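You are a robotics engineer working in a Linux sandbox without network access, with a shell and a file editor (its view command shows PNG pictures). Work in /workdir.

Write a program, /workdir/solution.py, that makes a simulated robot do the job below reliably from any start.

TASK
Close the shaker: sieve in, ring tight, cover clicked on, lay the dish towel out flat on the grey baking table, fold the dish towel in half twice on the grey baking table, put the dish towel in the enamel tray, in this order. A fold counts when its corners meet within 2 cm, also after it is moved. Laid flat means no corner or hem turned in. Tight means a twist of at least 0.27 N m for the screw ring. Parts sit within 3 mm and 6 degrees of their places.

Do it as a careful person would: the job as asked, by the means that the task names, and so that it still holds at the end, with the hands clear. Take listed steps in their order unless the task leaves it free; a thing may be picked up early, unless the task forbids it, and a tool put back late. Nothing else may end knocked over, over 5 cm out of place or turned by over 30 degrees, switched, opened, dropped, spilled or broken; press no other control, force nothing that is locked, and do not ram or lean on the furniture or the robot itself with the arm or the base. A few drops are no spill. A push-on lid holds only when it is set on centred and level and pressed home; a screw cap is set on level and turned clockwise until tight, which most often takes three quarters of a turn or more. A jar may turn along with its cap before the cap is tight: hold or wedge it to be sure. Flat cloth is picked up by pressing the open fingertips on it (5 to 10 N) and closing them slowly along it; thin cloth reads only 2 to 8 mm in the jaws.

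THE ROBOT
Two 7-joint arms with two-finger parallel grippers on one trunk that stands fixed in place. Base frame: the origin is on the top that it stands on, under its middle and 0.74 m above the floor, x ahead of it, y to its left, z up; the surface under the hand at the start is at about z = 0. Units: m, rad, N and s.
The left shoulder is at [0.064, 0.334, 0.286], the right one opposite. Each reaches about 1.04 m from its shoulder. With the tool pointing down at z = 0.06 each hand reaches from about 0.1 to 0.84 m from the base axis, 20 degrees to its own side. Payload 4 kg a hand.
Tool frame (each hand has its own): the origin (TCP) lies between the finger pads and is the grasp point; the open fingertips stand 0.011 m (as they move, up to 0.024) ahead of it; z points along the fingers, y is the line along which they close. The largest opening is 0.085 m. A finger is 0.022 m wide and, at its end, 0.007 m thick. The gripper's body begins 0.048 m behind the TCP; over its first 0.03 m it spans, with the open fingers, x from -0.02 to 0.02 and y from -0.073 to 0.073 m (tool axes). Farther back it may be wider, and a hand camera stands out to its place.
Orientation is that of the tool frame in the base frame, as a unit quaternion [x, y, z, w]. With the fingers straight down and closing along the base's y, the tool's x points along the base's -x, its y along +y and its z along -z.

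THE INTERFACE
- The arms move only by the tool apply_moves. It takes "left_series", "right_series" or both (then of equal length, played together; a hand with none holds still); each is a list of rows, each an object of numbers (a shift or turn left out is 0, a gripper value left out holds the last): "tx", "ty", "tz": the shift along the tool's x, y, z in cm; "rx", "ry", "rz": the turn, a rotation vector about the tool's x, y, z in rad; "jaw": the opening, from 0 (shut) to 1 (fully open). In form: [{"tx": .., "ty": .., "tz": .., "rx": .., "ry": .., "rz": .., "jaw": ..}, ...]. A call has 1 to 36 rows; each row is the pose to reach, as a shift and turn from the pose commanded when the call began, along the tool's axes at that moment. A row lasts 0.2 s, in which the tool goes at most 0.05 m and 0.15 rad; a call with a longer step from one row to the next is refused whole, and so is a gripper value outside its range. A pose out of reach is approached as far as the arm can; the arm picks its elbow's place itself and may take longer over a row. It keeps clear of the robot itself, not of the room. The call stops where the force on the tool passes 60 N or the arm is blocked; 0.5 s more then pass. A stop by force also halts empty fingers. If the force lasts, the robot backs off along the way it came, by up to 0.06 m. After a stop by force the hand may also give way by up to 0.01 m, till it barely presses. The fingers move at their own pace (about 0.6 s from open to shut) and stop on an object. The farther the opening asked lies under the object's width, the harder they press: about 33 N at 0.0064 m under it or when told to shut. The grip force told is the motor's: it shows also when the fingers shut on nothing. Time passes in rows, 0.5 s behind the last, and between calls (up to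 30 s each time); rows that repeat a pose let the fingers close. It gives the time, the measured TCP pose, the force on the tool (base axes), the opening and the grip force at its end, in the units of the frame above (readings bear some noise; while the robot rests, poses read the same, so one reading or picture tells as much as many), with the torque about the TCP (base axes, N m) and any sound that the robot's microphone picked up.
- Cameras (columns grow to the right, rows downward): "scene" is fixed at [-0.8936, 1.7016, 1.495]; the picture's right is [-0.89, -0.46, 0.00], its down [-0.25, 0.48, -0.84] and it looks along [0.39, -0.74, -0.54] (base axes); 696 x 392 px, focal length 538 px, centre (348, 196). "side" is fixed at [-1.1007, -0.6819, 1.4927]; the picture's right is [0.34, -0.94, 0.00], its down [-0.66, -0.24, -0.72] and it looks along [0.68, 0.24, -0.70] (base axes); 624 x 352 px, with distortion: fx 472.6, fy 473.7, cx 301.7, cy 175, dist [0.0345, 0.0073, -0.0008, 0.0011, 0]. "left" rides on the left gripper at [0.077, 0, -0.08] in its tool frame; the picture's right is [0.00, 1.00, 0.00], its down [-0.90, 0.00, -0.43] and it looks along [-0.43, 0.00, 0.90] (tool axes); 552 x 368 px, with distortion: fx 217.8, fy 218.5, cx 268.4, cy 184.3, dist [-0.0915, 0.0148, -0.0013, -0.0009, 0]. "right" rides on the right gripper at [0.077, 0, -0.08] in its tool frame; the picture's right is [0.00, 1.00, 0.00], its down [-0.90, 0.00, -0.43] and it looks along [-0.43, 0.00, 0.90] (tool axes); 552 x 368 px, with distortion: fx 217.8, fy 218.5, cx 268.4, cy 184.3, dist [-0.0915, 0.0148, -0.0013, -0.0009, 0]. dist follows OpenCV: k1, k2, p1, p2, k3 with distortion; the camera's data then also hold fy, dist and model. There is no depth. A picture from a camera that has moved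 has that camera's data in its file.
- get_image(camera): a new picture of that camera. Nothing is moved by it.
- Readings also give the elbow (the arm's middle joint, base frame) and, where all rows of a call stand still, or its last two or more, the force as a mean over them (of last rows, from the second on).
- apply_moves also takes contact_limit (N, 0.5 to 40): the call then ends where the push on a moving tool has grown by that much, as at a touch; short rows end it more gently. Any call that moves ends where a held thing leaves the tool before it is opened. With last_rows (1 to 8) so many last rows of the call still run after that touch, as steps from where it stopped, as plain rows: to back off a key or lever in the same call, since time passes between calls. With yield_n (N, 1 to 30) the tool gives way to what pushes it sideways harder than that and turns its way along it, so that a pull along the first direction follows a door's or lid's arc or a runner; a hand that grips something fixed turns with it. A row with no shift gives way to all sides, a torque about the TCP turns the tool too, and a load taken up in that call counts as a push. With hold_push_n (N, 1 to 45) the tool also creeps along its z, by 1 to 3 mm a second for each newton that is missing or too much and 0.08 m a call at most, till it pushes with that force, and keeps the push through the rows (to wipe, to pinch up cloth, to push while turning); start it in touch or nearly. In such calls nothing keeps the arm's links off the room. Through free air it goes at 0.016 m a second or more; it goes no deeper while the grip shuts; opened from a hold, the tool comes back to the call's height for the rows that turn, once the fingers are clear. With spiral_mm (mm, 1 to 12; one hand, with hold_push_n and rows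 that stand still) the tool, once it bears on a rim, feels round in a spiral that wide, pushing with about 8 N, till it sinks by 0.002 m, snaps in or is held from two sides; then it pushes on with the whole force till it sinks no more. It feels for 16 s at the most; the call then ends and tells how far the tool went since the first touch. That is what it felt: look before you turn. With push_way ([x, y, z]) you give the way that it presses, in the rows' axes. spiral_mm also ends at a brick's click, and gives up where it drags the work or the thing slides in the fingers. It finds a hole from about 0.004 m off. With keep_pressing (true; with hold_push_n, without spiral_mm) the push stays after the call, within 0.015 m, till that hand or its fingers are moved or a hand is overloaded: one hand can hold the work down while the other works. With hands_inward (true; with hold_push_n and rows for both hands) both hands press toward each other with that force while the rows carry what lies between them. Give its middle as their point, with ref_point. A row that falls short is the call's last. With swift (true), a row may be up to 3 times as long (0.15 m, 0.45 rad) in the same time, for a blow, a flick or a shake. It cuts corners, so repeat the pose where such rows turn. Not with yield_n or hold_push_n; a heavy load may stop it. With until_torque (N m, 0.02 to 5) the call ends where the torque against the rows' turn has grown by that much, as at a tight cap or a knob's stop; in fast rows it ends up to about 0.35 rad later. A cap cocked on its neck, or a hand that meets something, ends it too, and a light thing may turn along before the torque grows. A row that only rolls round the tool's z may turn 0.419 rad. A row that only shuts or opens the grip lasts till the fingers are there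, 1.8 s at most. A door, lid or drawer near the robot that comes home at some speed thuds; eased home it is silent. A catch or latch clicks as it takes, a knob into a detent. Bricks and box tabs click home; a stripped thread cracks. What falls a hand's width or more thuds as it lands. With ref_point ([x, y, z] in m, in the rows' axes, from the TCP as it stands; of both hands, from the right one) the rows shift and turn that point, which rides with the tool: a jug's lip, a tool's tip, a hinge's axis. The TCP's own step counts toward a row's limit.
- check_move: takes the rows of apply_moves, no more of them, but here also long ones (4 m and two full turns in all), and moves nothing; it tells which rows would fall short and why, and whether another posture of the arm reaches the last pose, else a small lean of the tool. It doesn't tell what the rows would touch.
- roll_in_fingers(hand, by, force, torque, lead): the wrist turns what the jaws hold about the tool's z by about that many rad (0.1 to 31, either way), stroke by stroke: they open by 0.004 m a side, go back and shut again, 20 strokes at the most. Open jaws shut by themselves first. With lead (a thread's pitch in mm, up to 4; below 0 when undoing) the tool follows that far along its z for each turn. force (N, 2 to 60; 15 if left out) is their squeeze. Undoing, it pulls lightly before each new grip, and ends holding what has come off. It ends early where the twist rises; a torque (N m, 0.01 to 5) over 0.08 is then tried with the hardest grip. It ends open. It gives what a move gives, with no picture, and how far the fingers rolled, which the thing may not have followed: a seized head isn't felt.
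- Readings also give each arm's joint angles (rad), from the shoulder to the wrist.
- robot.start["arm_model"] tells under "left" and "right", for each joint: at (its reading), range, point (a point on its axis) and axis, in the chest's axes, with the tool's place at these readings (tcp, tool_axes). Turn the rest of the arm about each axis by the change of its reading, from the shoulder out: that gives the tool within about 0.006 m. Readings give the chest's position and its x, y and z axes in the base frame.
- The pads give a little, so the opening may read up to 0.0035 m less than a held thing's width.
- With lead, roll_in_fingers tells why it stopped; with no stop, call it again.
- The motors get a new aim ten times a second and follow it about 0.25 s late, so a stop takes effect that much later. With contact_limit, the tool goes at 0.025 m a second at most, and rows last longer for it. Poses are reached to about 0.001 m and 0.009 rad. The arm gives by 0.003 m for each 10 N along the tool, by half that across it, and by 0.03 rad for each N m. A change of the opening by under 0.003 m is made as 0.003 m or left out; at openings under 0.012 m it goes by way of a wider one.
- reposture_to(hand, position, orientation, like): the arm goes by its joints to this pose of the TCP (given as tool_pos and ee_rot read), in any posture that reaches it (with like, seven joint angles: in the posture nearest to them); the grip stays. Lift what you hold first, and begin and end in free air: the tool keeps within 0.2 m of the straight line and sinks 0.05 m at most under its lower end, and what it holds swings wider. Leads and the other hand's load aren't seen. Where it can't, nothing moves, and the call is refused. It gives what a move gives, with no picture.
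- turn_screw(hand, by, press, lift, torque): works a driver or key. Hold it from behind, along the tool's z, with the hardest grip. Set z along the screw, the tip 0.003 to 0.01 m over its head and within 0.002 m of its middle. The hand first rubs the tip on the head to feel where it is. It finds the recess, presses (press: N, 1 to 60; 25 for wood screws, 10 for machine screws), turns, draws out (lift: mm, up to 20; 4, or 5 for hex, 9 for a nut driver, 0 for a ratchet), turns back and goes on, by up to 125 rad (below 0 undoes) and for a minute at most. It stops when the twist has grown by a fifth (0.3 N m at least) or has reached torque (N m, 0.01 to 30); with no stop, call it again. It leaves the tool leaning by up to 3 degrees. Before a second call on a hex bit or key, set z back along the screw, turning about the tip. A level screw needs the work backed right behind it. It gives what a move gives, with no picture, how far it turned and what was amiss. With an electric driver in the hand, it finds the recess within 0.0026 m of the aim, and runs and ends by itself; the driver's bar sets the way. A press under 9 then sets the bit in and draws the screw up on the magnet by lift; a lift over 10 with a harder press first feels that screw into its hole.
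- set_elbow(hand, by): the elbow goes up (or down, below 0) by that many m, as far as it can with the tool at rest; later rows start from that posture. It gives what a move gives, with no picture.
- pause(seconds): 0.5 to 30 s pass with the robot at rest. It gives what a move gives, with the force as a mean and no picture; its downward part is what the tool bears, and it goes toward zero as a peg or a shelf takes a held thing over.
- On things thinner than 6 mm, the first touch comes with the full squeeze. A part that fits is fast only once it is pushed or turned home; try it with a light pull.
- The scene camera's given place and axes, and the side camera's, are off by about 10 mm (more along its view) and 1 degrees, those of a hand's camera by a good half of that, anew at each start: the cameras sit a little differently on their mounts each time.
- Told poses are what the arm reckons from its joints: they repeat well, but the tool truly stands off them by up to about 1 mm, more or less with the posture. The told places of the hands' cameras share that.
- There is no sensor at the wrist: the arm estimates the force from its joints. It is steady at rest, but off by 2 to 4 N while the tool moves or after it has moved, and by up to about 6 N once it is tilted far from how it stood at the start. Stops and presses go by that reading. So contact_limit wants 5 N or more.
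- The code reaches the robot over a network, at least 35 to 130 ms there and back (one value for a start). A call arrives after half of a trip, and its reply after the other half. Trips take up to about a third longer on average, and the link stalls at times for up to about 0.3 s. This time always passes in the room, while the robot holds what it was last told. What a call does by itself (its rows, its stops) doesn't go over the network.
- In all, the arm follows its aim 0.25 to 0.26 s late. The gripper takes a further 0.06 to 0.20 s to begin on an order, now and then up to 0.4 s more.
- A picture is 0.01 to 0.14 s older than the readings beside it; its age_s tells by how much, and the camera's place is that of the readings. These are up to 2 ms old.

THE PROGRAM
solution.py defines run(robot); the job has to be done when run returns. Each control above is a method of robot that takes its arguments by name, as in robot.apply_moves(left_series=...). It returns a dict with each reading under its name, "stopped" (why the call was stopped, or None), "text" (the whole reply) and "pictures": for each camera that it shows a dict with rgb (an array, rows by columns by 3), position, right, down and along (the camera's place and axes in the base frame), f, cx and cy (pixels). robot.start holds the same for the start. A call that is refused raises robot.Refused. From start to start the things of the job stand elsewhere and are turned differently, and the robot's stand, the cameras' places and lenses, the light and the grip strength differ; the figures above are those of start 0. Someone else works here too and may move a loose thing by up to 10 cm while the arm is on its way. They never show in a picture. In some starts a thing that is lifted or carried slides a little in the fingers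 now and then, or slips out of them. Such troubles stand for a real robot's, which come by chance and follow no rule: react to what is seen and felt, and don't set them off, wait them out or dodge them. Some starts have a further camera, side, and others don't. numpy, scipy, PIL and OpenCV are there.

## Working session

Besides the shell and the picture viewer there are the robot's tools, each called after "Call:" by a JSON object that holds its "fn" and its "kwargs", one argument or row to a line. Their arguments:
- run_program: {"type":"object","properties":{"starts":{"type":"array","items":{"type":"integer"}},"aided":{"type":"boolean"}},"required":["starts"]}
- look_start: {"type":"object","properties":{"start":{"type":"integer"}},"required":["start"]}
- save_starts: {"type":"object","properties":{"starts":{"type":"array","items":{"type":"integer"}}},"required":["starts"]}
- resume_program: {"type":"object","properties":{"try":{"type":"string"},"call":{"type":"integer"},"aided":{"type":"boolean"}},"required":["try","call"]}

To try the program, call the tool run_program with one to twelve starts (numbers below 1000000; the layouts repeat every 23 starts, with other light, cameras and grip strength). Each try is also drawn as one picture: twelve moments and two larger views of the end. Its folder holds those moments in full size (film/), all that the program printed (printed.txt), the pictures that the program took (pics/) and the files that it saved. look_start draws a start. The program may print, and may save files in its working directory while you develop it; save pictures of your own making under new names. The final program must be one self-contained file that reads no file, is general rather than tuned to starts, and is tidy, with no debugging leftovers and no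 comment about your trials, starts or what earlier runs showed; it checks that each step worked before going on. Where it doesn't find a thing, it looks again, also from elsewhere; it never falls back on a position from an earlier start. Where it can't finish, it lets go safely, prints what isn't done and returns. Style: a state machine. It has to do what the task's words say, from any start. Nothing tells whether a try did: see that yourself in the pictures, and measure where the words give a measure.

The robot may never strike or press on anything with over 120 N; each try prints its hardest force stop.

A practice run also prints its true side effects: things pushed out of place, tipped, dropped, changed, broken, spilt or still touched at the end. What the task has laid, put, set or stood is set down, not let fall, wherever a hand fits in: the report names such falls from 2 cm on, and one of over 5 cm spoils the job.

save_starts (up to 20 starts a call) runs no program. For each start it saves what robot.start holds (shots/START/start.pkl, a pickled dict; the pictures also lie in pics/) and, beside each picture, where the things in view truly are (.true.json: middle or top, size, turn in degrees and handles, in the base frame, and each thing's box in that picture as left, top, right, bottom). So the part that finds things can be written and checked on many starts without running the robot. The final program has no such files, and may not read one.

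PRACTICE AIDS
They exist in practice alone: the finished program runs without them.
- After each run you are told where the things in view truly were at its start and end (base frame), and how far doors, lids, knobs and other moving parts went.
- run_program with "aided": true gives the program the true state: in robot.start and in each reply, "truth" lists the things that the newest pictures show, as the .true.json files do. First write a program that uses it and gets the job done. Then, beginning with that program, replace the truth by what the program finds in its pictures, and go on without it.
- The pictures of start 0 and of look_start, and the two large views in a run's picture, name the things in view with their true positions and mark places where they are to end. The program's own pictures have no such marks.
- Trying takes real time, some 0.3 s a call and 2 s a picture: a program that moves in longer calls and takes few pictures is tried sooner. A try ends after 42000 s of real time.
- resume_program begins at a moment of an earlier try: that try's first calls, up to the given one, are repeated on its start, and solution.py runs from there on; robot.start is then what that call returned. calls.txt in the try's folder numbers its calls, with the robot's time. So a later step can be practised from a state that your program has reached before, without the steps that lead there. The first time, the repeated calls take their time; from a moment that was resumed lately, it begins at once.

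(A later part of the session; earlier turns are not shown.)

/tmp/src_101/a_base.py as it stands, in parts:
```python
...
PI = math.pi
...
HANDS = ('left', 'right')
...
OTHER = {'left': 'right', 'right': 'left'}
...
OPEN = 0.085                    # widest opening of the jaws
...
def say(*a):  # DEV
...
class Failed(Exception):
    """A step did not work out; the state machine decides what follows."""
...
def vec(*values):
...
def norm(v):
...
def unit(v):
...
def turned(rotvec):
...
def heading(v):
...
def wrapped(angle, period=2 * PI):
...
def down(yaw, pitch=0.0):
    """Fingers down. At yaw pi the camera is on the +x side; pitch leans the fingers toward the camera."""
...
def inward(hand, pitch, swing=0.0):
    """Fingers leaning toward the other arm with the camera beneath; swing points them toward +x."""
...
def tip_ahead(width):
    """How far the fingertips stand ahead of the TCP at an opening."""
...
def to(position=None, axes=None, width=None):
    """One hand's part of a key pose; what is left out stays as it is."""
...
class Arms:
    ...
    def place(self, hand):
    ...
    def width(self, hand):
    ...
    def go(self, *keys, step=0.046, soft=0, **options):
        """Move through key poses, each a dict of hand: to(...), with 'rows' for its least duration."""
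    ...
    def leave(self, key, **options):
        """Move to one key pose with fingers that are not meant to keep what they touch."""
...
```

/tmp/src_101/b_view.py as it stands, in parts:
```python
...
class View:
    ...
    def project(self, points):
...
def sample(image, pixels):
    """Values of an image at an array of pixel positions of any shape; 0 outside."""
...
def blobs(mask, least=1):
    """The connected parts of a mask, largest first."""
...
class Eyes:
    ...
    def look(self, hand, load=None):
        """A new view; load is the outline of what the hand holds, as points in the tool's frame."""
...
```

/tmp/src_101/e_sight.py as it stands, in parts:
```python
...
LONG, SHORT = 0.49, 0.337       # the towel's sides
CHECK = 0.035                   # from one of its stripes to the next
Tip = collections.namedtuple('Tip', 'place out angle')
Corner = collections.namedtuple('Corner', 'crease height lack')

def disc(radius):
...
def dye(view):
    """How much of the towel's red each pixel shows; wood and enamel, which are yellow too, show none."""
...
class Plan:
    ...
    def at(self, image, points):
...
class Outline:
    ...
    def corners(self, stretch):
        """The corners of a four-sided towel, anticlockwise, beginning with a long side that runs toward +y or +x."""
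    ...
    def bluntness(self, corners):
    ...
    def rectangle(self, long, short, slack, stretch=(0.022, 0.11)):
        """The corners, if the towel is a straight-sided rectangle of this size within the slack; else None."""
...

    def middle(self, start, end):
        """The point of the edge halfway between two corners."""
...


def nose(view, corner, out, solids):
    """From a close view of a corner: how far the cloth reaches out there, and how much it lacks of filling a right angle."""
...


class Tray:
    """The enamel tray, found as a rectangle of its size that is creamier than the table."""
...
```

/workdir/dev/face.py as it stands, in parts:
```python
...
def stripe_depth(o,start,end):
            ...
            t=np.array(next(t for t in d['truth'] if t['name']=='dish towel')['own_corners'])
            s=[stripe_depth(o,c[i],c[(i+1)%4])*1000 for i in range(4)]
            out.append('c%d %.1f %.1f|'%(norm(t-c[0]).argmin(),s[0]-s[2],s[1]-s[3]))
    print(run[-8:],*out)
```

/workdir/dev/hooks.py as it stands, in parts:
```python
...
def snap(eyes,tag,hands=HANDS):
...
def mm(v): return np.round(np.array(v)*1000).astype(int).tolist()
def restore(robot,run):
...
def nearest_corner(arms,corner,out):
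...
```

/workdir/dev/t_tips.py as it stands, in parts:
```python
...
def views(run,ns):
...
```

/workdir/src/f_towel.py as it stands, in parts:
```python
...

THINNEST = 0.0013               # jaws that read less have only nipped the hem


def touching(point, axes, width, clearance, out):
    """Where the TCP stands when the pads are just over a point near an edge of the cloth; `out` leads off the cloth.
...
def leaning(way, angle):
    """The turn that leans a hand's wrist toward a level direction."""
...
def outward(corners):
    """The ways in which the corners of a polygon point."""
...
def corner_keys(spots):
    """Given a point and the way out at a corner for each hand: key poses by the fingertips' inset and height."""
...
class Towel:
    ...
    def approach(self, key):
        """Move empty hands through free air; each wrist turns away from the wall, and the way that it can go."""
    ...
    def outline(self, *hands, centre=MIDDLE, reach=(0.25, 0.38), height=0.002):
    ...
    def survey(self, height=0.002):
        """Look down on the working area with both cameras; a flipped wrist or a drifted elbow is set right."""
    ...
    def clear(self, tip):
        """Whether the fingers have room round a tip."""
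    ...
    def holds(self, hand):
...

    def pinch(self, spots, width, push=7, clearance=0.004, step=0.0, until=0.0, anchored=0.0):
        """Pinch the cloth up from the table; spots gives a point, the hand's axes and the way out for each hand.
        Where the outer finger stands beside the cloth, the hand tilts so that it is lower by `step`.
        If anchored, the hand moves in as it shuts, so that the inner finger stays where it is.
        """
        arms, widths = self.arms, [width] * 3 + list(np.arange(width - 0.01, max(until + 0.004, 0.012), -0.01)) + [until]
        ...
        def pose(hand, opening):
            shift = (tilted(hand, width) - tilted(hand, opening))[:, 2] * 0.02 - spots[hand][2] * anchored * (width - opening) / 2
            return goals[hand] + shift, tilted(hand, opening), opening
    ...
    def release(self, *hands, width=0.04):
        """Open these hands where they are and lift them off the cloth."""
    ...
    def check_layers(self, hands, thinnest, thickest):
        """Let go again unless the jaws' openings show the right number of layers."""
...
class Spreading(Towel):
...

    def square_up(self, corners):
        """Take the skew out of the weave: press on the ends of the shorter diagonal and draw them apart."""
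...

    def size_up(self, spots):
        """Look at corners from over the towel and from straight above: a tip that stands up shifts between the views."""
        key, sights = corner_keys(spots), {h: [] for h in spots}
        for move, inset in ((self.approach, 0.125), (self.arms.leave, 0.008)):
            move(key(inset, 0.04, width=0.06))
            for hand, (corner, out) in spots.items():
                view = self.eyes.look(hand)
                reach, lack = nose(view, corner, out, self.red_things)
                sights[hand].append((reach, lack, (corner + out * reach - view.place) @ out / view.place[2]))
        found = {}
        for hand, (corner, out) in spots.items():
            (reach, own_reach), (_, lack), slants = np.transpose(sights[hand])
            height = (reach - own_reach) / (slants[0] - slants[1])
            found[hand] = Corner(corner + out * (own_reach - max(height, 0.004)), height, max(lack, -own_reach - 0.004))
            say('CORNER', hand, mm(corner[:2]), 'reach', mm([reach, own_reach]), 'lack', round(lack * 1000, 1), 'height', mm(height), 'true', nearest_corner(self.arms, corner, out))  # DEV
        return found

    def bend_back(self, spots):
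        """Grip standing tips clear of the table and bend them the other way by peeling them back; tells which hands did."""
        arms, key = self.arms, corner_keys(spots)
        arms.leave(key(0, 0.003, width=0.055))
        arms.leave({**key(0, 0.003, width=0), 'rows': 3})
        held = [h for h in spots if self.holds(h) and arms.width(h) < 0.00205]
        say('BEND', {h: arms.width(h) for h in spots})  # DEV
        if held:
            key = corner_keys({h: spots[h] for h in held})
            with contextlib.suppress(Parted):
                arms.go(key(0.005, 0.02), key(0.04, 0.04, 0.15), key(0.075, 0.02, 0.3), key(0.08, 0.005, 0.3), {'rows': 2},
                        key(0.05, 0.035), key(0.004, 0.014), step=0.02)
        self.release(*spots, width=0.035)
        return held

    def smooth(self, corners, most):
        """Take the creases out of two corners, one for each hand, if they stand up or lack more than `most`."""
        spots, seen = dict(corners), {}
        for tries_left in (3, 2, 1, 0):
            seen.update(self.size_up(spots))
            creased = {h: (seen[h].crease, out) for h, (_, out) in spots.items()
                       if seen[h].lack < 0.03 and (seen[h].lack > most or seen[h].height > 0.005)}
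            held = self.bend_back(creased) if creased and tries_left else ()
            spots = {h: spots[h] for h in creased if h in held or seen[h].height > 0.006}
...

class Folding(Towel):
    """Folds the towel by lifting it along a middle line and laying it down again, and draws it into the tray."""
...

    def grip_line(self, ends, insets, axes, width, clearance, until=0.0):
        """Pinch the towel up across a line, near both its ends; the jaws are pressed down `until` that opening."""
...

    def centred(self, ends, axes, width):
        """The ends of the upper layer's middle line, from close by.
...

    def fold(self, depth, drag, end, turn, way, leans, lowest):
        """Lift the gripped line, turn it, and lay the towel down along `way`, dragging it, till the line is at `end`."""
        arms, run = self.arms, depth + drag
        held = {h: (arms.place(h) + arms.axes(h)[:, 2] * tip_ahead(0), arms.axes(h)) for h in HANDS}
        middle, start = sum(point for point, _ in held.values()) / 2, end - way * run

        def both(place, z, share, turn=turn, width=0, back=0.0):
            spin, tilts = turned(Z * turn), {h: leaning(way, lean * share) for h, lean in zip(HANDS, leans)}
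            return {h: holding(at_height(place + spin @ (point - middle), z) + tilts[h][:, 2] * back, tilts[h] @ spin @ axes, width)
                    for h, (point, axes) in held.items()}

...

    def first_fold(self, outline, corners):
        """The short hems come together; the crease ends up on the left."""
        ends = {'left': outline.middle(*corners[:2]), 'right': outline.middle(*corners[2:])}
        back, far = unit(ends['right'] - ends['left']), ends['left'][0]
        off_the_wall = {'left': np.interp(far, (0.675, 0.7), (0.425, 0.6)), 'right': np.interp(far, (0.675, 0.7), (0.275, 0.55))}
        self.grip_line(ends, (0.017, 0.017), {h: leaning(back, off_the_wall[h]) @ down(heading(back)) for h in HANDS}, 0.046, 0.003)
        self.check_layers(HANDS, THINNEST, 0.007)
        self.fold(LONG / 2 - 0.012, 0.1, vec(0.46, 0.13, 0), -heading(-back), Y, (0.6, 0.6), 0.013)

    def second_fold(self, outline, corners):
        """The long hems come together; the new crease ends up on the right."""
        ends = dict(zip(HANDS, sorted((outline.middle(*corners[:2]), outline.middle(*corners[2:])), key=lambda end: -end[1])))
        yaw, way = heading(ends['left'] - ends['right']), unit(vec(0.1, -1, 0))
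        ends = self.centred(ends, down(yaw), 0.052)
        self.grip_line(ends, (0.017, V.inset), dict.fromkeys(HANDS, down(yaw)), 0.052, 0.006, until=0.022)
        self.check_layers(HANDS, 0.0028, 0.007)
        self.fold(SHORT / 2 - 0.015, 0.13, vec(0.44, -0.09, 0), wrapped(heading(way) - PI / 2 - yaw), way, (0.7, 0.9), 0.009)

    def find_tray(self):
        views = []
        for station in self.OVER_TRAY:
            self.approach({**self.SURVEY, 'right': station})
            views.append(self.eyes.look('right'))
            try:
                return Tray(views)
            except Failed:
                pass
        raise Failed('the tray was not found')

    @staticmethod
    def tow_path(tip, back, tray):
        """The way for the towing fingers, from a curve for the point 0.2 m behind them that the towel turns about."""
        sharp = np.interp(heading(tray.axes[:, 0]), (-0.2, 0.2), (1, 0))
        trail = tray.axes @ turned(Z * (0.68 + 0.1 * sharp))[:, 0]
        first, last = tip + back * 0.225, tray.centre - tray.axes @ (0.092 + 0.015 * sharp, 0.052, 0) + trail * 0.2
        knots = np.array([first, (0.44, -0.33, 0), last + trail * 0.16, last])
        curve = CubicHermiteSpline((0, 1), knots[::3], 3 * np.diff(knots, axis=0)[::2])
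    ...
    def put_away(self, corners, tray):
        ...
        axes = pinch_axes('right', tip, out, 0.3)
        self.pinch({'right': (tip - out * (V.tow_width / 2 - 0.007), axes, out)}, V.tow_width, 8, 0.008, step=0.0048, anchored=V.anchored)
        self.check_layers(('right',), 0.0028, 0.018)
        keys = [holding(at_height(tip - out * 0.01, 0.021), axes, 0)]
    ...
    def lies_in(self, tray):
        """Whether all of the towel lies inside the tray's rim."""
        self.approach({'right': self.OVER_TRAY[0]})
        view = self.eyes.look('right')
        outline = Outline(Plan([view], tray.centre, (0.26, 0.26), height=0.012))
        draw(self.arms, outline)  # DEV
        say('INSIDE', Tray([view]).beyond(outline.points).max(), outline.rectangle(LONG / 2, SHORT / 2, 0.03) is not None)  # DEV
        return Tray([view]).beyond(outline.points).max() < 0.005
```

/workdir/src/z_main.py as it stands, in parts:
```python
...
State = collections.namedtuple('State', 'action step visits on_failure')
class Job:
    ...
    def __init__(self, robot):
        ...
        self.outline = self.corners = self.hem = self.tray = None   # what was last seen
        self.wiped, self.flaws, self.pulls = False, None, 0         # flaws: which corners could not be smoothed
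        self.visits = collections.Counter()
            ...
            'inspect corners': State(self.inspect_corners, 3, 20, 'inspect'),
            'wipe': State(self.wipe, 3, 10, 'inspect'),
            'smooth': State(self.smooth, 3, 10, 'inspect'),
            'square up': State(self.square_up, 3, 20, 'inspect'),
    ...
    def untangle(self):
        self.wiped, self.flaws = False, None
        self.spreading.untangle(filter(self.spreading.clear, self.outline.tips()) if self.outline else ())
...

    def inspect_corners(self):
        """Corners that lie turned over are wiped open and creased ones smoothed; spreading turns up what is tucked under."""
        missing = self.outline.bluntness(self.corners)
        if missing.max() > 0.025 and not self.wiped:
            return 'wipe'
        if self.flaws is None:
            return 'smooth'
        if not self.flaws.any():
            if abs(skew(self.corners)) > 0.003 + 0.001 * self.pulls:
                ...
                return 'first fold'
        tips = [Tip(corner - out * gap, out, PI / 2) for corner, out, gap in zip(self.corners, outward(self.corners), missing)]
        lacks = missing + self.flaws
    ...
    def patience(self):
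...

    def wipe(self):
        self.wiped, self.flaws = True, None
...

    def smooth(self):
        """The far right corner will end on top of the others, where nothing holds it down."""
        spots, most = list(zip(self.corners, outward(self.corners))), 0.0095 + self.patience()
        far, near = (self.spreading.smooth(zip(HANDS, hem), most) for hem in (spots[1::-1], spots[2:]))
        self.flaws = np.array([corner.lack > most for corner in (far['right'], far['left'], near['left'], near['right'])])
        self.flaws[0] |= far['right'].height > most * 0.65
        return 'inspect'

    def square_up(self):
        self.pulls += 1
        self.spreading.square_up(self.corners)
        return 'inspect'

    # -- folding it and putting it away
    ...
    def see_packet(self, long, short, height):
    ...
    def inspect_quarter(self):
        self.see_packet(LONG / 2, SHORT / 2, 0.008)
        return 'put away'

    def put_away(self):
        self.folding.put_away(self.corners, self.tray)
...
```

View /tmp/m.png

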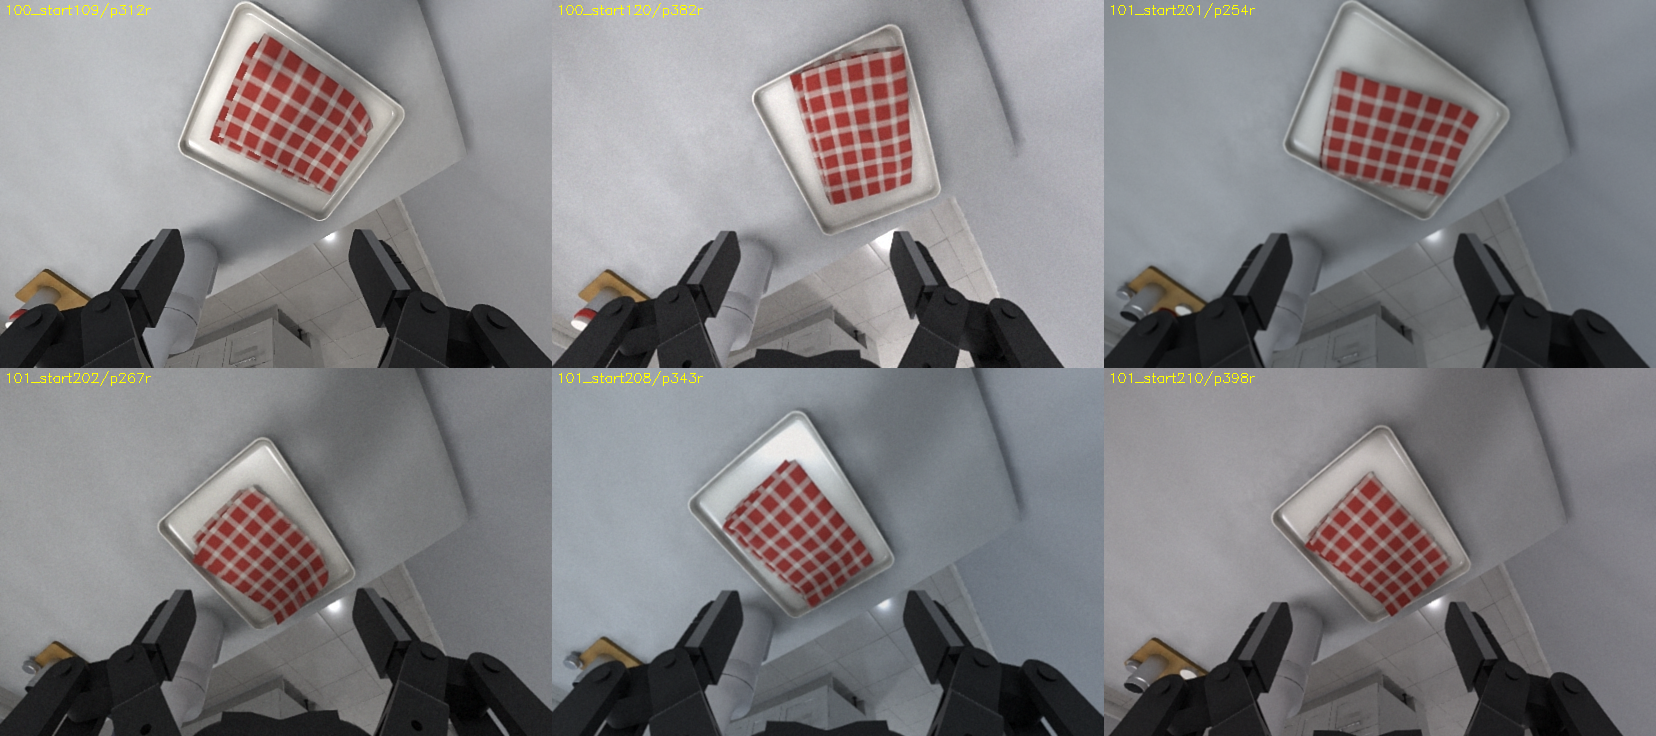

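```bash
cd /workdir; python3 - <<'EOF'
import re
def sub(f,a,b):
    s=open(f).read(); assert s.count(a)==1,(f,a,s.count(a)); open(f,'w').write(s.replace(a,b))
def between(f,a,b,new):
    s=open(f).read(); i=s.index(a); j=s.index(b,i); open(f,'w').write(s[:i]+new+s[j:])
E,F,Z='src/e_sight.py','src/f_towel.py','src/z_main.py'
sub(E,"'crease height lack')","'tip height blunt lack')")
between(E,"def nose(view","class Tray:",'''def cloth_near(view, corner, out, solids):
    """The cloth that a close view shows round a corner: how far each point lies ahead of it along `out`, and aside."""
    ahead, aside = np.mgrid[-0.06:0.03:0.0005, -0.06:0.06:0.0005]
    pixels = view.project(corner + Z * 0.001 + ahead[..., None] * out + aside[..., None] * np.cross(Z, out))
    seen = sample(view.clear(solids), pixels) > 0.99
    near = cv2.dilate((sample(dye(view), pixels) > 0.4).astype(np.uint8), disc(24)) > 0
    warmth = sample(view.redness + view.yellowness, pixels)
    if (seen & ~near).any():
        warmth -= np.median(warmth[seen & ~near])
    cloth = (warmth > np.maximum(0.1, 0.4 * cv2.dilate(warmth, disc(3)))) & near & seen
    cloth = cv2.morphologyEx(cloth.astype(np.uint8), cv2.MORPH_OPEN, disc(2))
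    for patch in blobs(cv2.morphologyEx(cloth, cv2.MORPH_CLOSE, disc(10))):
        return ahead[patch], aside[patch]
    raise Failed("the towel's corner is not in view")


def nose(ahead, aside):
    """How far the cloth reaches out at a corner, and how much it lacks there of filling a right angle."""
    reach = ahead.max()
    end = ahead > reach - 0.016
    return reach, ((ahead + aside)[end].max() + (ahead - aside)[end].max()) / 2 - reach


def stagger(ahead, aside):
    """How far apart the corners of a stack lie: those that stick out farthest toward either side."""
    points = np.c_[ahead, aside][ahead > ahead.max() - 0.03]
    return norm(np.subtract(*[points[np.argmax(points @ (1, slant))] for slant in (-0.58, 0.58)]))


''')
sub(E,'''    def middle(self, start, end):''','''    def stripe_phase(self, start, end):
        """Where the stripes lie against the edge between two corners, as a complex number."""
        along, depths, phase = unit(end - start), np.arange(-0.02, 0.1, 0.0005), 0
        edge = start + np.arange(0.04, norm(end - start) - 0.04, 0.001)[:, None] * along
        dyed = self.plan.at(self.plan.dye, edge[:, None] + depths[:, None] * np.cross(Z, along))
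        for first in range(0, len(edge) - 70, 35):
            profile = dyed[first:first + 70].mean(axis=0)
            depth = depths - depths[np.argmax(profile > 0.2 * profile[depths > 0.03].mean())]
            phase += (profile * (np.abs(depth - 0.006 - CHECK) < CHECK)) @ np.exp(2j * PI * depth / CHECK)
        return phase

    def face(self, corners):
        """Which side of the flat towel is up, 1 or -1: its checks end differently at opposite hems."""
        phases = np.array([self.stripe_phase(*side) for side in zip(corners, np.roll(corners, -1, axis=0))])
        return np.sign((phases[:2] * phases[2:].conj()).imag.prod())

    def middle(self, start, end):''')
between(F,"    def size_up(self","class Folding",'''    def size_up(self, spots):
        """Look at corners from over the towel and from straight above: a tip that stands up shifts between the views."""
        key, sights = corner_keys(spots), {h: [] for h in spots}
        for move, inset in ((self.approach, 0.125), (self.arms.leave, 0.008)):
            move(key(inset, 0.04, width=0.06))
            for hand, (corner, out) in spots.items():
                view = self.eyes.look(hand)
                reach, blunt = nose(*cloth_near(view, corner, out, self.red_things))
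                sights[hand].append((reach, blunt, (corner + out * reach - view.place) @ out / view.place[2]))
        found = {}
        for hand, (corner, out) in spots.items():
            (reach, own_reach), (_, blunt), slants = np.transpose(sights[hand])
            height = (reach - own_reach) / (slants[0] - slants[1])
            found[hand] = Corner(corner + out * own_reach, height, blunt, max(blunt, -own_reach - 0.004))
            say('CORNER', hand, mm(corner[:2]), 'reach', mm([reach, own_reach]), 'lack', round(blunt * 1000, 1), 'height', mm(height), 'true', nearest_corner(self.arms, corner, out))  # DEV
        return found

    def bend_back(self, corners, outs):
        """Grip standing tips clear of the table and bend them the other way by peeling them back.

        A tip that is gripped double would be creased anew, and is let go instead.
        """
        arms, slight = self.arms, {h: corner.blunt < BLUNTEST for h, corner in corners.items()}
        spots = {h: (c.tip - outs[h] * np.clip(c.height, 0.004, 0.005 if slight[h] else 0.02), outs[h]) for h, c in corners.items()}
        key = corner_keys(spots)
        arms.leave(key(0, 0.003, width=0.055))
        arms.leave({**key(0, 0.003, width=0), 'rows': 3})
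        held = [h for h in spots if self.holds(h) and arms.width(h) < (0.00155 if slight[h] else 0.00175)]
        say('BEND', {h: arms.width(h) for h in spots})  # DEV
        if held:
            key = corner_keys({h: spots[h] for h in held})
            with contextlib.suppress(Parted):
                arms.go(key(0.005, 0.02), key(0.04, 0.04, 0.15), key(0.075, 0.02, 0.3), key(0.08, 0.005, 0.3), {'rows': 2},
                        key(0.05, 0.035), key(0.004, 0.014), step=0.02)
        self.release(*spots, width=0.035)

    def wipe(self, hand, spot, missing):
        """Wipe a corner outward, which opens it if it lies turned over on top, and press it down."""
        key, start = corner_keys({hand: spot}), 0.045 + 2 * min(missing, 0.06)
        say('WIPE', hand)  # DEV
        self.approach(key(start, 0.05, width=0))
        for step in (key(start, 0.0045), {**key(0.008, 0.004), 'rows': 6}, {**key(0.008, -0.001), 'rows': 2}, key(0.008, 0.05)):
            self.arms.leave(step)

    def smooth(self, spots, missing, tallest, most):
        """Work on two corners, one for each hand, while they stand too tall or lack more than `most`, and get better."""
        seen, flaw, wiped = {}, dict.fromkeys(spots, 1.0), set()
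        to_wipe = {h: missing[h] for h in spots if missing[h] > 0.025}
        while spots:
            for hand, lack in to_wipe.items():
                self.wipe(hand, spots[hand], lack)
                wiped.add(hand)
            seen.update(self.size_up(spots))
            flawed = {h: seen[h] for h in spots if seen[h].lack > most or seen[h].height > tallest[h]}
            before, flaw = flaw, {h: c.lack + c.height for h, c in flawed.items()}
            to_bend = {h: c for h, c in flawed.items()
                       if c.lack < 0.03 and (c.blunt > most or c.height > 0.005) and flaw[h] < before[h] - 0.003}
            to_wipe = {h: c.lack for h, c in flawed.items()
                       if h not in {*to_bend, *wiped} and c.lack > most and (c.blunt < most or c.height > 0.004)}
            if to_bend:
                self.bend_back(to_bend, {h: spots[h][1] for h in to_bend})
            spots = {h: spots[h] for h in {**to_bend, **to_wipe}}
        return seen


''')
sub(F,'''THINNEST = 0.0013               # jaws that read less have only nipped the hem
''','''THINNEST = 0.0013               # jaws that read less have only nipped the hem
FOUR_LAYERS = 0.0028            # the least that they read with the towel doubled twice
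BLUNTEST = 0.0095               # a corner that lacks more of a right angle is turned in
''')
between(F,"    def grip_line(self","    def centred",'''    def grip_line(self, ends, insets, axes, width, clearance, thinnest, until=0.0):
        """Pinch the towel up across a line, near both its ends; the jaws are pressed down `until` that opening."""
        arms, outs = self.arms, {h: unit(ends[h] - ends[OTHER[h]]) for h in HANDS}
        spots = {h: (ends[h] - outs[h] * inset, axes[h], outs[h]) for h, inset in zip(HANDS, insets)}
        say('LINE', mm(ends['left']), mm(ends['right']))  # DEV
        self.pinch(spots, width, 10, clearance, until=until)
        arms.leave({h: to(arms.place(h) + Z * 0.008) for h in HANDS})
        arms.leave({**{h: to(width=0) for h in HANDS}, 'rows': 4})
        snap(self.eyes, 'closed')  # DEV
        again = {h: spots[h] for h in HANDS if arms.width(h) < thinnest}
        if again:
            say('AGAIN', list(again))  # DEV
            self.release(*again)
            self.pinch(again, 0.04, 10, clearance)
        self.check_layers(HANDS, thinnest, 0.008)

''')
between(F,"    def first_fold(self","    def find_tray",'''    def first_fold(self, outline, corners):
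        """The short hems come together; the crease ends up on the left.

        The halves hang askew, one way or the other by which side is up; jaws that close aslant make up for it.
        """
        ends = {'left': outline.middle(*corners[:2]), 'right': outline.middle(*corners[2:])}
        back, far = unit(ends['right'] - ends['left']), ends['left'][0]
        off_the_wall = {'left': np.interp(far, (0.675, 0.7), (0.425, 0.6)), 'right': np.interp(far, (0.675, 0.7), (0.275, 0.55))}
        aslant = turned(Z * (0.12 - 0.23 * outline.face(corners)))
        say('FACE', outline.face(corners))  # DEV
        axes = {h: aslant @ leaning(back, off_the_wall[h]) @ down(heading(back)) for h in HANDS}
        self.grip_line(ends, (0.017, 0.017), axes, 0.046, 0.003, THINNEST)
        self.fold(LONG / 2 - 0.012, 0.1, vec(0.46, 0.13, 0), -heading(-back), Y, (0.6, 0.6), 0.013)

    def second_fold(self, outline, corners):
        """The long hems come together; the new crease ends up on the right."""
        ends = dict(zip(HANDS, sorted((outline.middle(*corners[:2]), outline.middle(*corners[2:])), key=lambda end: -end[1])))
        yaw, way = heading(ends['left'] - ends['right']), unit(vec(0.1, -1, 0))
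        ends = self.centred(ends, down(yaw), 0.052)
        self.grip_line(ends, (0.017, V.inset), dict.fromkeys(HANDS, down(yaw)), 0.052, 0.006, FOUR_LAYERS, until=0.022)
        self.fold(SHORT / 2 - 0.015, 0.13, vec(0.44, -0.09, 0), wrapped(heading(way) - PI / 2 - yaw), way, (0.7, 0.9), 0.009)

    def corner_gap(self, corners):
        """How far apart the towel's own corners lie on the twice folded towel, as seen from close above."""
        index = np.argmax(corners @ (1, 1, 0))
        corner, out, axes = corners[index] + Z * 0.004, outward(corners)[index], inward('left', 0)
        self.approach({'left': to(corner + Z * 0.06 - axes[:, 0] * 0.077, axes, OPEN)})
        gap = stagger(*cloth_near(self.eyes.look('left'), corner, out, self.red_things))
        say('STAGGER', mm(gap), mm(corner), out)  # DEV
        self.approach(self.SURVEY)
        return gap

''')
sub(F,'''        sharp = np.interp(heading(tray.axes[:, 0]), (-0.2, 0.2), (1, 0))
        trail = tray.axes @ turned(Z * (0.68 + 0.1 * sharp))[:, 0]
        first, last = tip + back * 0.225, tray.centre - tray.axes @ (0.092 + 0.015 * sharp, 0.052, 0) + trail * 0.2
''','''        trail = tray.axes @ turned(Z * np.interp(heading(tray.axes[:, 0]), (-0.2, 0), (0.76, 0.65)))[:, 0]
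        first, last = tip + back * 0.225, tray.centre - tray.axes @ (0.089, 0.056, 0) + trail * 0.2
''')
sub(F,"(tip - out * (V.tow_width / 2 - 0.007), axes, out)}, V.tow_width, 8, 0.008, step=0.0048, anchored=V.anchored)","(tip - out * 0.0255, axes, out)}, 0.065, 8, 0.008, step=0.0048)")
sub(F,"self.check_layers(('right',), 0.0028, 0.018)","self.check_layers(('right',), FOUR_LAYERS, 0.018)")
sub(F,"step=0.0, until=0.0, anchored=0.0):","step=0.0, until=0.0):")
sub(F,"        If anchored, the hand moves in as it shuts, so that the inner finger stays where it is.\n","")
sub(F," * 0.02 - spots[hand][2] * anchored * (width - opening) / 2"," * 0.02")
sub(F,"(0.26, 0.26), height=0.012))","(0.26, 0.26), height=Tray.RIM))")
sub(F,"Whether all of the towel lies inside the tray's rim.","Whether no part of the towel hangs over the tray's rim.")
sub(F,".max() < 0.005",".max() < 0.012")
# state machine
sub(Z,"        self.wiped, self.flaws, self.pulls = False, None, 0         # flaws: which corners could not be smoothed","        self.flaws, self.pulls = None, 0                            # flaws: which corners could not be smoothed")
sub(Z,"            'wipe': State(self.wipe, 3, 10, 'inspect'),\n","")
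s=open(Z).read().replace("self.wiped, self.flaws = False, None","self.flaws = None"); open(Z,'w').write(s)
between(Z,"    def inspect_corners","        if not self.flaws.any","""    def inspect_corners(self):
        \"\"\"Corners are smoothed where they lie; spreading the towel anew turns up what is tucked under.\"\"\"
        if self.flaws is None:
            return 'smooth'
""")
sub(Z,"        tips = [Tip(corner - out","        missing = self.outline.bluntness(self.corners)\n        tips = [Tip(corner - out")
between(Z,"    def wipe(self)","    def square_up",'''    def smooth(self):
        """The far right corner will end on top of the others, where nothing holds it down."""
        spots, most = list(zip(self.corners, outward(self.corners))), BLUNTEST + self.patience()
        missing, tallest = self.outline.bluntness(self.corners), (0.0065, 0.011, 0.011, 0.011)
        flaws = np.zeros(4, bool)
        for hem in ({'left': 1, 'right': 0}, {'left': 2, 'right': 3}):
            seen = self.spreading.smooth(*({h: values[i] for h, i in hem.items()} for values in (spots, missing, tallest)), most)
            for hand, index in hem.items():
                flaws[index] = seen[hand].lack > most or (index == 0 and seen[hand].height > most)
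        self.flaws = flaws
        return 'inspect'

''')
sub(Z,"""        self.see_packet(LONG / 2, SHORT / 2, 0.008)
""","""        self.see_packet(LONG / 2, SHORT / 2, 0.008)
        if self.folding.corner_gap(self.corners) > V.gap:
            raise Failed('the corners do not meet')
""")
EOF
cat > dev/t.py <<'EOF'
class V:
    inset=0.025; gap=1
def run(robot):
    job=restore(robot,'101_start211')
    job.outline=job.folding.survey(); job.corners=job.outline.rectangle(LONG, SHORT, 0.025, stretch=(0.06, 0.28))
    job.stop=('untangle','inspect','put away'); job.run('first fold')
EOF
python3 dev/build.py dev/t.py; python3 - <<'EOF'
s=open('/workdir/dev/face.py').read()
s=s.replace("out.append('c%d %.1f %.1f|'%(norm(t-c[0]).argmin(),s[0]-s[2],s[1]-s[3]))","out.append('c%d %d|'%(norm(t-c[0]).argmin(),o.face(c)))").replace("s=[stripe_depth(o,c[i],c[(i+1)%4])*1000 for i in range(4)]","pass")
open('/workdir/dev/face.py','w').write(s)
EOF
python3 dev/face.py /workdir/runs/101_start2* /workdir/runs/100_* | tr '\n' ' '
```

```text
start200 c0 -1| c0 -1| c3 1| c0 -1| start201 c3 1| c0 -1| c0 -1| start202 c3 1| c3 1| start203 c0 -1| c0 -1| c3 1| start204 c3 1| c3 1| c0 -1| c3 1| start205 c0 -1| c3 1| c3 1| start206 c3 1| c0 -1| c0 -1| start207 c3 1| c0 -1| c3 1| start208 c3 1| c0 -1| c0 -1| start209 c3 1| c0 -1| c3 1| start210 c3 1| c3 1| c3 1| c3 1| start211 c0 -1| c0 -1| c3 1| c0 -1| start100 c0 -1| c3 1| c3 1| start102 c3 1| c0 -1| c0 -1| c2 -1| c2 -1| start107 c0 -1| c0 -1| c0 -1| c0 -1| start109 c0 -1| c0 -1| start113 start120 c3 1| c0 -1| c0 -1| 
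```

Call:
{"fn": "resume_program", "kwargs": {
  "try": "101_start211",
  "call": 113,
  "aided": true
}}

```text
start 211: the program ran to its end; ended at 240 s after 19 calls; force stops 0; side effects: none; picture: runs/109_start211/film.png
truly, at the start (base frame, m): sieve top middle [0.263, 0.229, 0.018], turned -85.0 degrees; screw ring middle [0.047, 0.229, 0.02], turned -90.0 degrees; dust cover middle [0.08, 0.115, 0.019], turned -90.0 degrees; dish towel middle [0.193, -0.237, 0.025], its own corners [[0.267, -0.345, 0.001], [0.157, -0.23, 0.001], [0.082, -0.209, 0.013], [0.257, -0.311, 0.041]], 16% lying open; grey baking table top [0.33, -0.23, 0.0], turned 90.0 degrees; towel tray top [0.133, -0.55, 0.004], turned -100.0 degrees; shaker can middle [0.195, 0.125, 0.055], turned -90.0 degrees
truly, at the end (base frame, m): sieve top middle [0.263, 0.229, 0.018], turned -85.0 degrees; screw ring middle [0.047, 0.229, 0.02], turned -90.0 degrees; dust cover middle [0.08, 0.115, 0.019], turned -90.0 degrees; dish towel middle [0.465, -0.195, 0.012], its own corners [[0.613, -0.19, 0.001], [0.593, -0.152, 0.001], [0.298, -0.221, 0.001], [0.317, -0.238, 0.001]], 23% lying open; grey baking table top [0.33, -0.23, 0.0], turned 90.0 degrees; towel tray top [0.133, -0.55, 0.004], turned -100.0 degrees; shaker can middle [0.195, 0.125, 0.055], turned -90.0 degrees; enamel tray middle [0.133, -0.55, 0.014], turned -100.0 degrees; small drying board middle [0.135, 0.16, 0.006], turned -90.0 degrees
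truly, parts that move: pink mailer left inner wall turns from 90 (shut) to 0 (open) degrees: 0 at the start, 0 to 0 on the way, 0 at the end; pink mailer left outer wall turns from 90 (shut) to 0 (open) degrees: 0 at the start, 0 to 0 on the way, 0 at the end; pink mailer left front ear turns from 90 (shut) to 0 (open) degrees: -0 at the start, -0 to -0 on the way, -0 at the end; pink mailer front wall turns from 90 (shut) to 0 (open) degrees: 0 at the start, 0 to 0 on the way, 0 at the end; pink mailer right outer wall turns from 90 (shut) to 0 (open) degrees: -0 at the start, -0 to -0 on the way, -0 at the end; pink mailer right front ear turns from 90 (shut) to 0 (open) degrees: -0 at the start, -0 to -0 on the way, -0 at the end
first fold: a pose was out of reach
```

```bash
cd /workdir; grep -E "^(GAPS|FAILED|FACE|AGAIN|STAGGER|RECT|LINE|CENTRED)" runs/109*/log.txt | cut -c1-150; python3 dev/diff.py runs/109*; tail -3 runs/109*/printed.txt | cut -c1-200; python3 dev/mont.py /tmp/m.png 3 1 $(ls runs/109*/p*rclosed.png runs/109*/p*rlanded.png) $(ls runs/109*/p*l.png | tail -2)
```

```text
GAPS survey (676 -252 1) (680 236 3) (337 243 6) (348 -249 1) 01:488 32:492 03:328 12:343 02:599 13:587 0.98
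RECT [[670, -244], [681, 235], [334, 244], [346, -248]] sides [479, 347, 492, 325] bulge 5 skew 4 blunt [2, 1, 5, 4]
FACE -1.0
LINE [675, -4, 0] [337, -2, 0]
GAPS shut (670 -230 1) (692 214 3) (349 224 7) (340 -217 1) 01:444 32:441 03:330 12:343 02:556 13:556 0.9
GAPS closed (671 -228 1) (687 216 3) (344 222 7) (340 -217 1) 01:444 32:439 03:331 12:343 02:556 13:554 0.89
FAILED first fold a pose was out of reach

first fold: a pose was out of reachls: cannot access 'runs/109*/p*rlanded.png': No such file or directory
```

View /tmp/m.png

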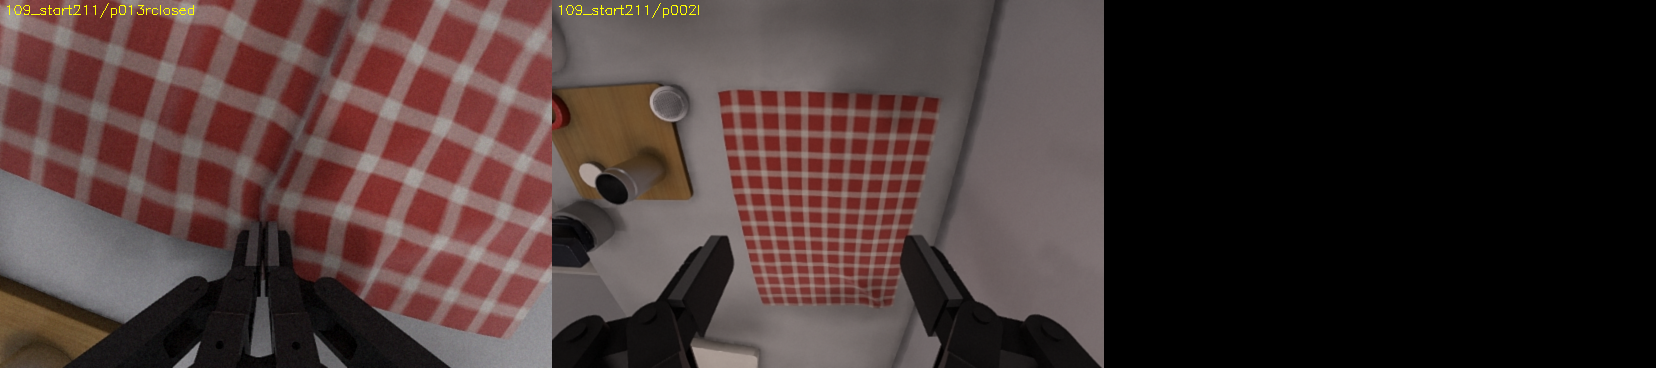

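```bash
cd /workdir; grep -B6 "FAILED first" runs/109*/log.txt | cut -c1-260
```

```text
GAPS shut (670 -230 1) (692 214 3) (349 224 7) (340 -217 1) 01:444 32:441 03:330 12:343 02:556 13:556 0.9
10 apply t=220.6(6) l [0.6521, -0.0058, 0.0292] F[0.3, -1.0, 1.9] w0.0023 g36 r [0.3597, 0.0002, 0.0287] F[-0.6, -0.1, -0.7] w0.0020 g32
11 apply t=222.4(11) l [0.6524, -0.0059, 0.0296] F[0.3, -1.0, 1.7] w0.0023 g36 r [0.3597, 0.0002, 0.0288] F[-0.6, -0.1, -0.6] w0.0020 g33
GAPS closed (671 -228 1) (687 216 3) (344 222 7) (340 -217 1) 01:444 32:439 03:331 12:343 02:556 13:554 0.89
14 apply t=227.2(31) l [0.6017, -0.192, 0.2821] F[0.1, -0.4, 3.2] w0.0023 g35 r [0.3057, -0.2, 0.2847] F[0.8, 0.4, -1.4] w0.0020 g32
    | left hand out of reach, approached as far as the arm can: row 13 (row 13: joint 4 at its end (1 is at the shoulder); short by 0.014 m and 0.0 rad)
FAILED first fold a pose was out of reach
```

```bash
cd /workdir; python3 - <<'EOF'
def sub(f,a,b):
    s=open(f).read(); assert s.count(a)==1,(f,a,s.count(a)); open(f,'w').write(s.replace(a,b))
F='src/f_towel.py'
sub(F,"""        axes = {h: aslant @ leaning(back, off_the_wall[h]) @ down(heading(back)) for h in HANDS}
        self.grip_line(ends, (0.017, 0.017), axes, 0.046, 0.003, THINNEST)
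        self.fold(LONG""","""        axes = {h: leaning(back, off_the_wall[h]) @ down(heading(back)) for h in HANDS}
        self.grip_line(ends, (0.017, 0.017), {h: aslant @ axes[h] for h in HANDS}, 0.046, 0.003, THINNEST)
        self.fold(axes, LONG""")
sub(F,"""        self.grip_line(ends, (0.017, V.inset), dict.fromkeys(HANDS, down(yaw)), 0.052, 0.006, FOUR_LAYERS, until=0.022)
        self.fold(SHORT""","""        axes = dict.fromkeys(HANDS, down(yaw))
        self.grip_line(ends, (0.017, V.inset), axes, 0.052, 0.006, FOUR_LAYERS, until=0.022)
        self.fold(axes, SHORT""")
sub(F,"def fold(self, depth, drag","def fold(self, axes, depth, drag")
sub(F,"""        held = {h: (arms.place(h) + arms.axes(h)[:, 2] * tip_ahead(0), arms.axes(h)) for h in HANDS}
        middle, start = sum(point for point, _ in held.values()) / 2, end - way * run
""","""        held = {h: arms.place(h) + arms.axes(h)[:, 2] * tip_ahead(0) for h in HANDS}
        middle, start = sum(held.values()) / 2, end - way * run
""")
sub(F,"""tilts[h] @ spin @ axes, width)
                    for h, (point, axes) in held.items()}""","""tilts[h] @ spin @ axes[h], width)
                    for h, point in held.items()}""")
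EOF
python3 dev/build.py dev/t.py
```

```text
(no output)
```

Call:
{"fn": "resume_program", "kwargs": {
  "try": "101_start211",
  "call": 113,
  "aided": true
}}

```text
start 211: the program ran to its end; ended at 289 s after 50 calls; force stops 0; side effects: none; picture: runs/110_start211/film.png
truly, at the start (base frame, m): sieve top middle [0.263, 0.229, 0.018], turned -85.0 degrees; screw ring middle [0.047, 0.229, 0.02], turned -90.0 degrees; dust cover middle [0.08, 0.115, 0.019], turned -90.0 degrees; dish towel middle [0.193, -0.237, 0.025], its own corners [[0.267, -0.345, 0.001], [0.157, -0.23, 0.001], [0.082, -0.209, 0.013], [0.257, -0.311, 0.041]], 16% lying open; grey baking table top [0.33, -0.23, 0.0], turned 90.0 degrees; towel tray top [0.133, -0.55, 0.004], turned -100.0 degrees; shaker can middle [0.195, 0.125, 0.055], turned -90.0 degrees
truly, at the end (base frame, m): sieve top middle [0.263, 0.229, 0.018], turned -85.0 degrees; screw ring middle [0.047, 0.229, 0.02], turned -90.0 degrees; dust cover middle [0.08, 0.115, 0.019], turned -90.0 degrees; dish towel middle [0.407, -0.003, 0.006], its own corners [[0.544, 0.072, 0.002], [0.413, 0.149, 0.001], [0.453, 0.029, 0.001], [0.54, 0.07, 0.001]], 33% lying open; grey baking table top [0.33, -0.23, 0.0], turned 90.0 degrees; towel tray top [0.133, -0.55, 0.004], turned -100.0 degrees; shaker can middle [0.195, 0.125, 0.055], turned -90.0 degrees; small drying board middle [0.135, 0.16, 0.006], turned -90.0 degrees
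truly, parts that move: pink mailer left inner wall turns from 90 (shut) to 0 (open) degrees: 0 at the start, 0 to 0 on the way, 0 at the end; pink mailer left outer wall turns from 90 (shut) to 0 (open) degrees: 0 at the start, 0 to 0 on the way, 0 at the end; pink mailer left front ear turns from 90 (shut) to 0 (open) degrees: -0 at the start, -0 to -0 on the way, -0 at the end; pink mailer front wall turns from 90 (shut) to 0 (open) degrees: 0 at the start, 0 to 0 on the way, 0 at the end
inspect quarter: the corners do not meet
```

```bash
cd /workdir; grep -E "^(GAPS|FAILED|FACE|AGAIN|STAGGER|RECT|LINE|CENTRED)" runs/110*/log.txt | cut -c1-150; python3 dev/diff.py runs/110*; tail -3 runs/110*/printed.txt | cut -c1-200; python3 dev/mont.py /tmp/m.png 3 1 $(ls runs/110*/p*rclosed.png runs/110*/p*rlanded.png) $(ls runs/110*/p*l.png | tail -2)
```

```text
GAPS survey (676 -252 1) (680 236 3) (337 243 6) (348 -249 1) 01:488 32:492 03:328 12:343 02:599 13:587 0.98
RECT [[671, -244], [681, 235], [334, 244], [346, -248]] sides [479, 347, 492, 325] bulge 5 skew 5 blunt [1, 1, 5, 4]
FACE -1.0
LINE [676, -4, 0] [337, -2, 0]
GAPS shut (671 -231 1) (687 214 3) (344 218 7) (339 -218 1) 01:445 32:436 03:332 12:343 02:555 13:554 0.89
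GAPS closed (671 -229 1) (684 216 3) (341 220 7) (339 -218 1) 01:445 32:438 03:332 12:343 02:557 13:554 0.89
GAPS apex (615 -234 29) (620 -188 27) (286 -188 31) (284 -217 31) 01:46 32:29 03:331 12:334 02:332 13:337 0.07
GAPS landed (616 -103 4) (623 -102 1) (278 -94 1) (280 -98 3) 01:7 32:4 03:336 12:345 02:338 13:343 0.5
GAPS survey (615 -103 4) (623 -102 1) (278 -94 1) (280 -98 3) 01:8 32:4 03:335 12:345 02:337 13:343 0.51
RECT [[281, -98], [621, -105], [624, 133], [280, 147]] sides [341, 238, 344, 246] bulge 10 skew -9 blunt [3, 3, 2, 4]
CENTRED [[452, 140, 0], [451, -101, 0]] [3.3, 9.4, 3.0, 9.2]
LINE [449, 140, 0] [448, -101, 0]
GAPS shut (603 -101 4) (611 -100 1) (297 -97 1) (298 -99 3) 01:8 32:3 03:305 12:314 02:306 13:313 0.46
GAPS closed (599 -98 4) (611 -95 1) (297 -97 1) (298 -99 3) 01:12 32:3 03:301 12:314 02:302 13:313 0.45
GAPS apex (531 211 28) (465 189 1) (434 76 1) (528 191 26) 01:74 32:150 03:20 12:117 02:168 13:67 0.14
GAPS landed (544 72 2) (412 149 1) (453 29 1) (540 70 1) 01:152 32:96 03:4 12:126 02:100 13:150 0.32
GAPS survey (544 72 2) (413 149 1) (453 29 1) (540 70 1) 01:151 32:96 03:4 12:126 02:100 13:149 0.33
GAPS survey (544 72 2) (413 149 1) (453 29 1) (540 70 1) 01:151 32:96 03:4 12:126 02:100 13:149 0.33
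FAILED inspect quarter the corners do not meet

110_start211 init short far 8 near 2 | shut far 8 near 1 (moved 12 18)| closed far 12 near 1 (moved 16 18)| apex far 27 near 25, inner 0| landed far 77 near -41, inner 120| survey far 77 near -41, inner 120|
inspect quarter: the corners do not meet
```

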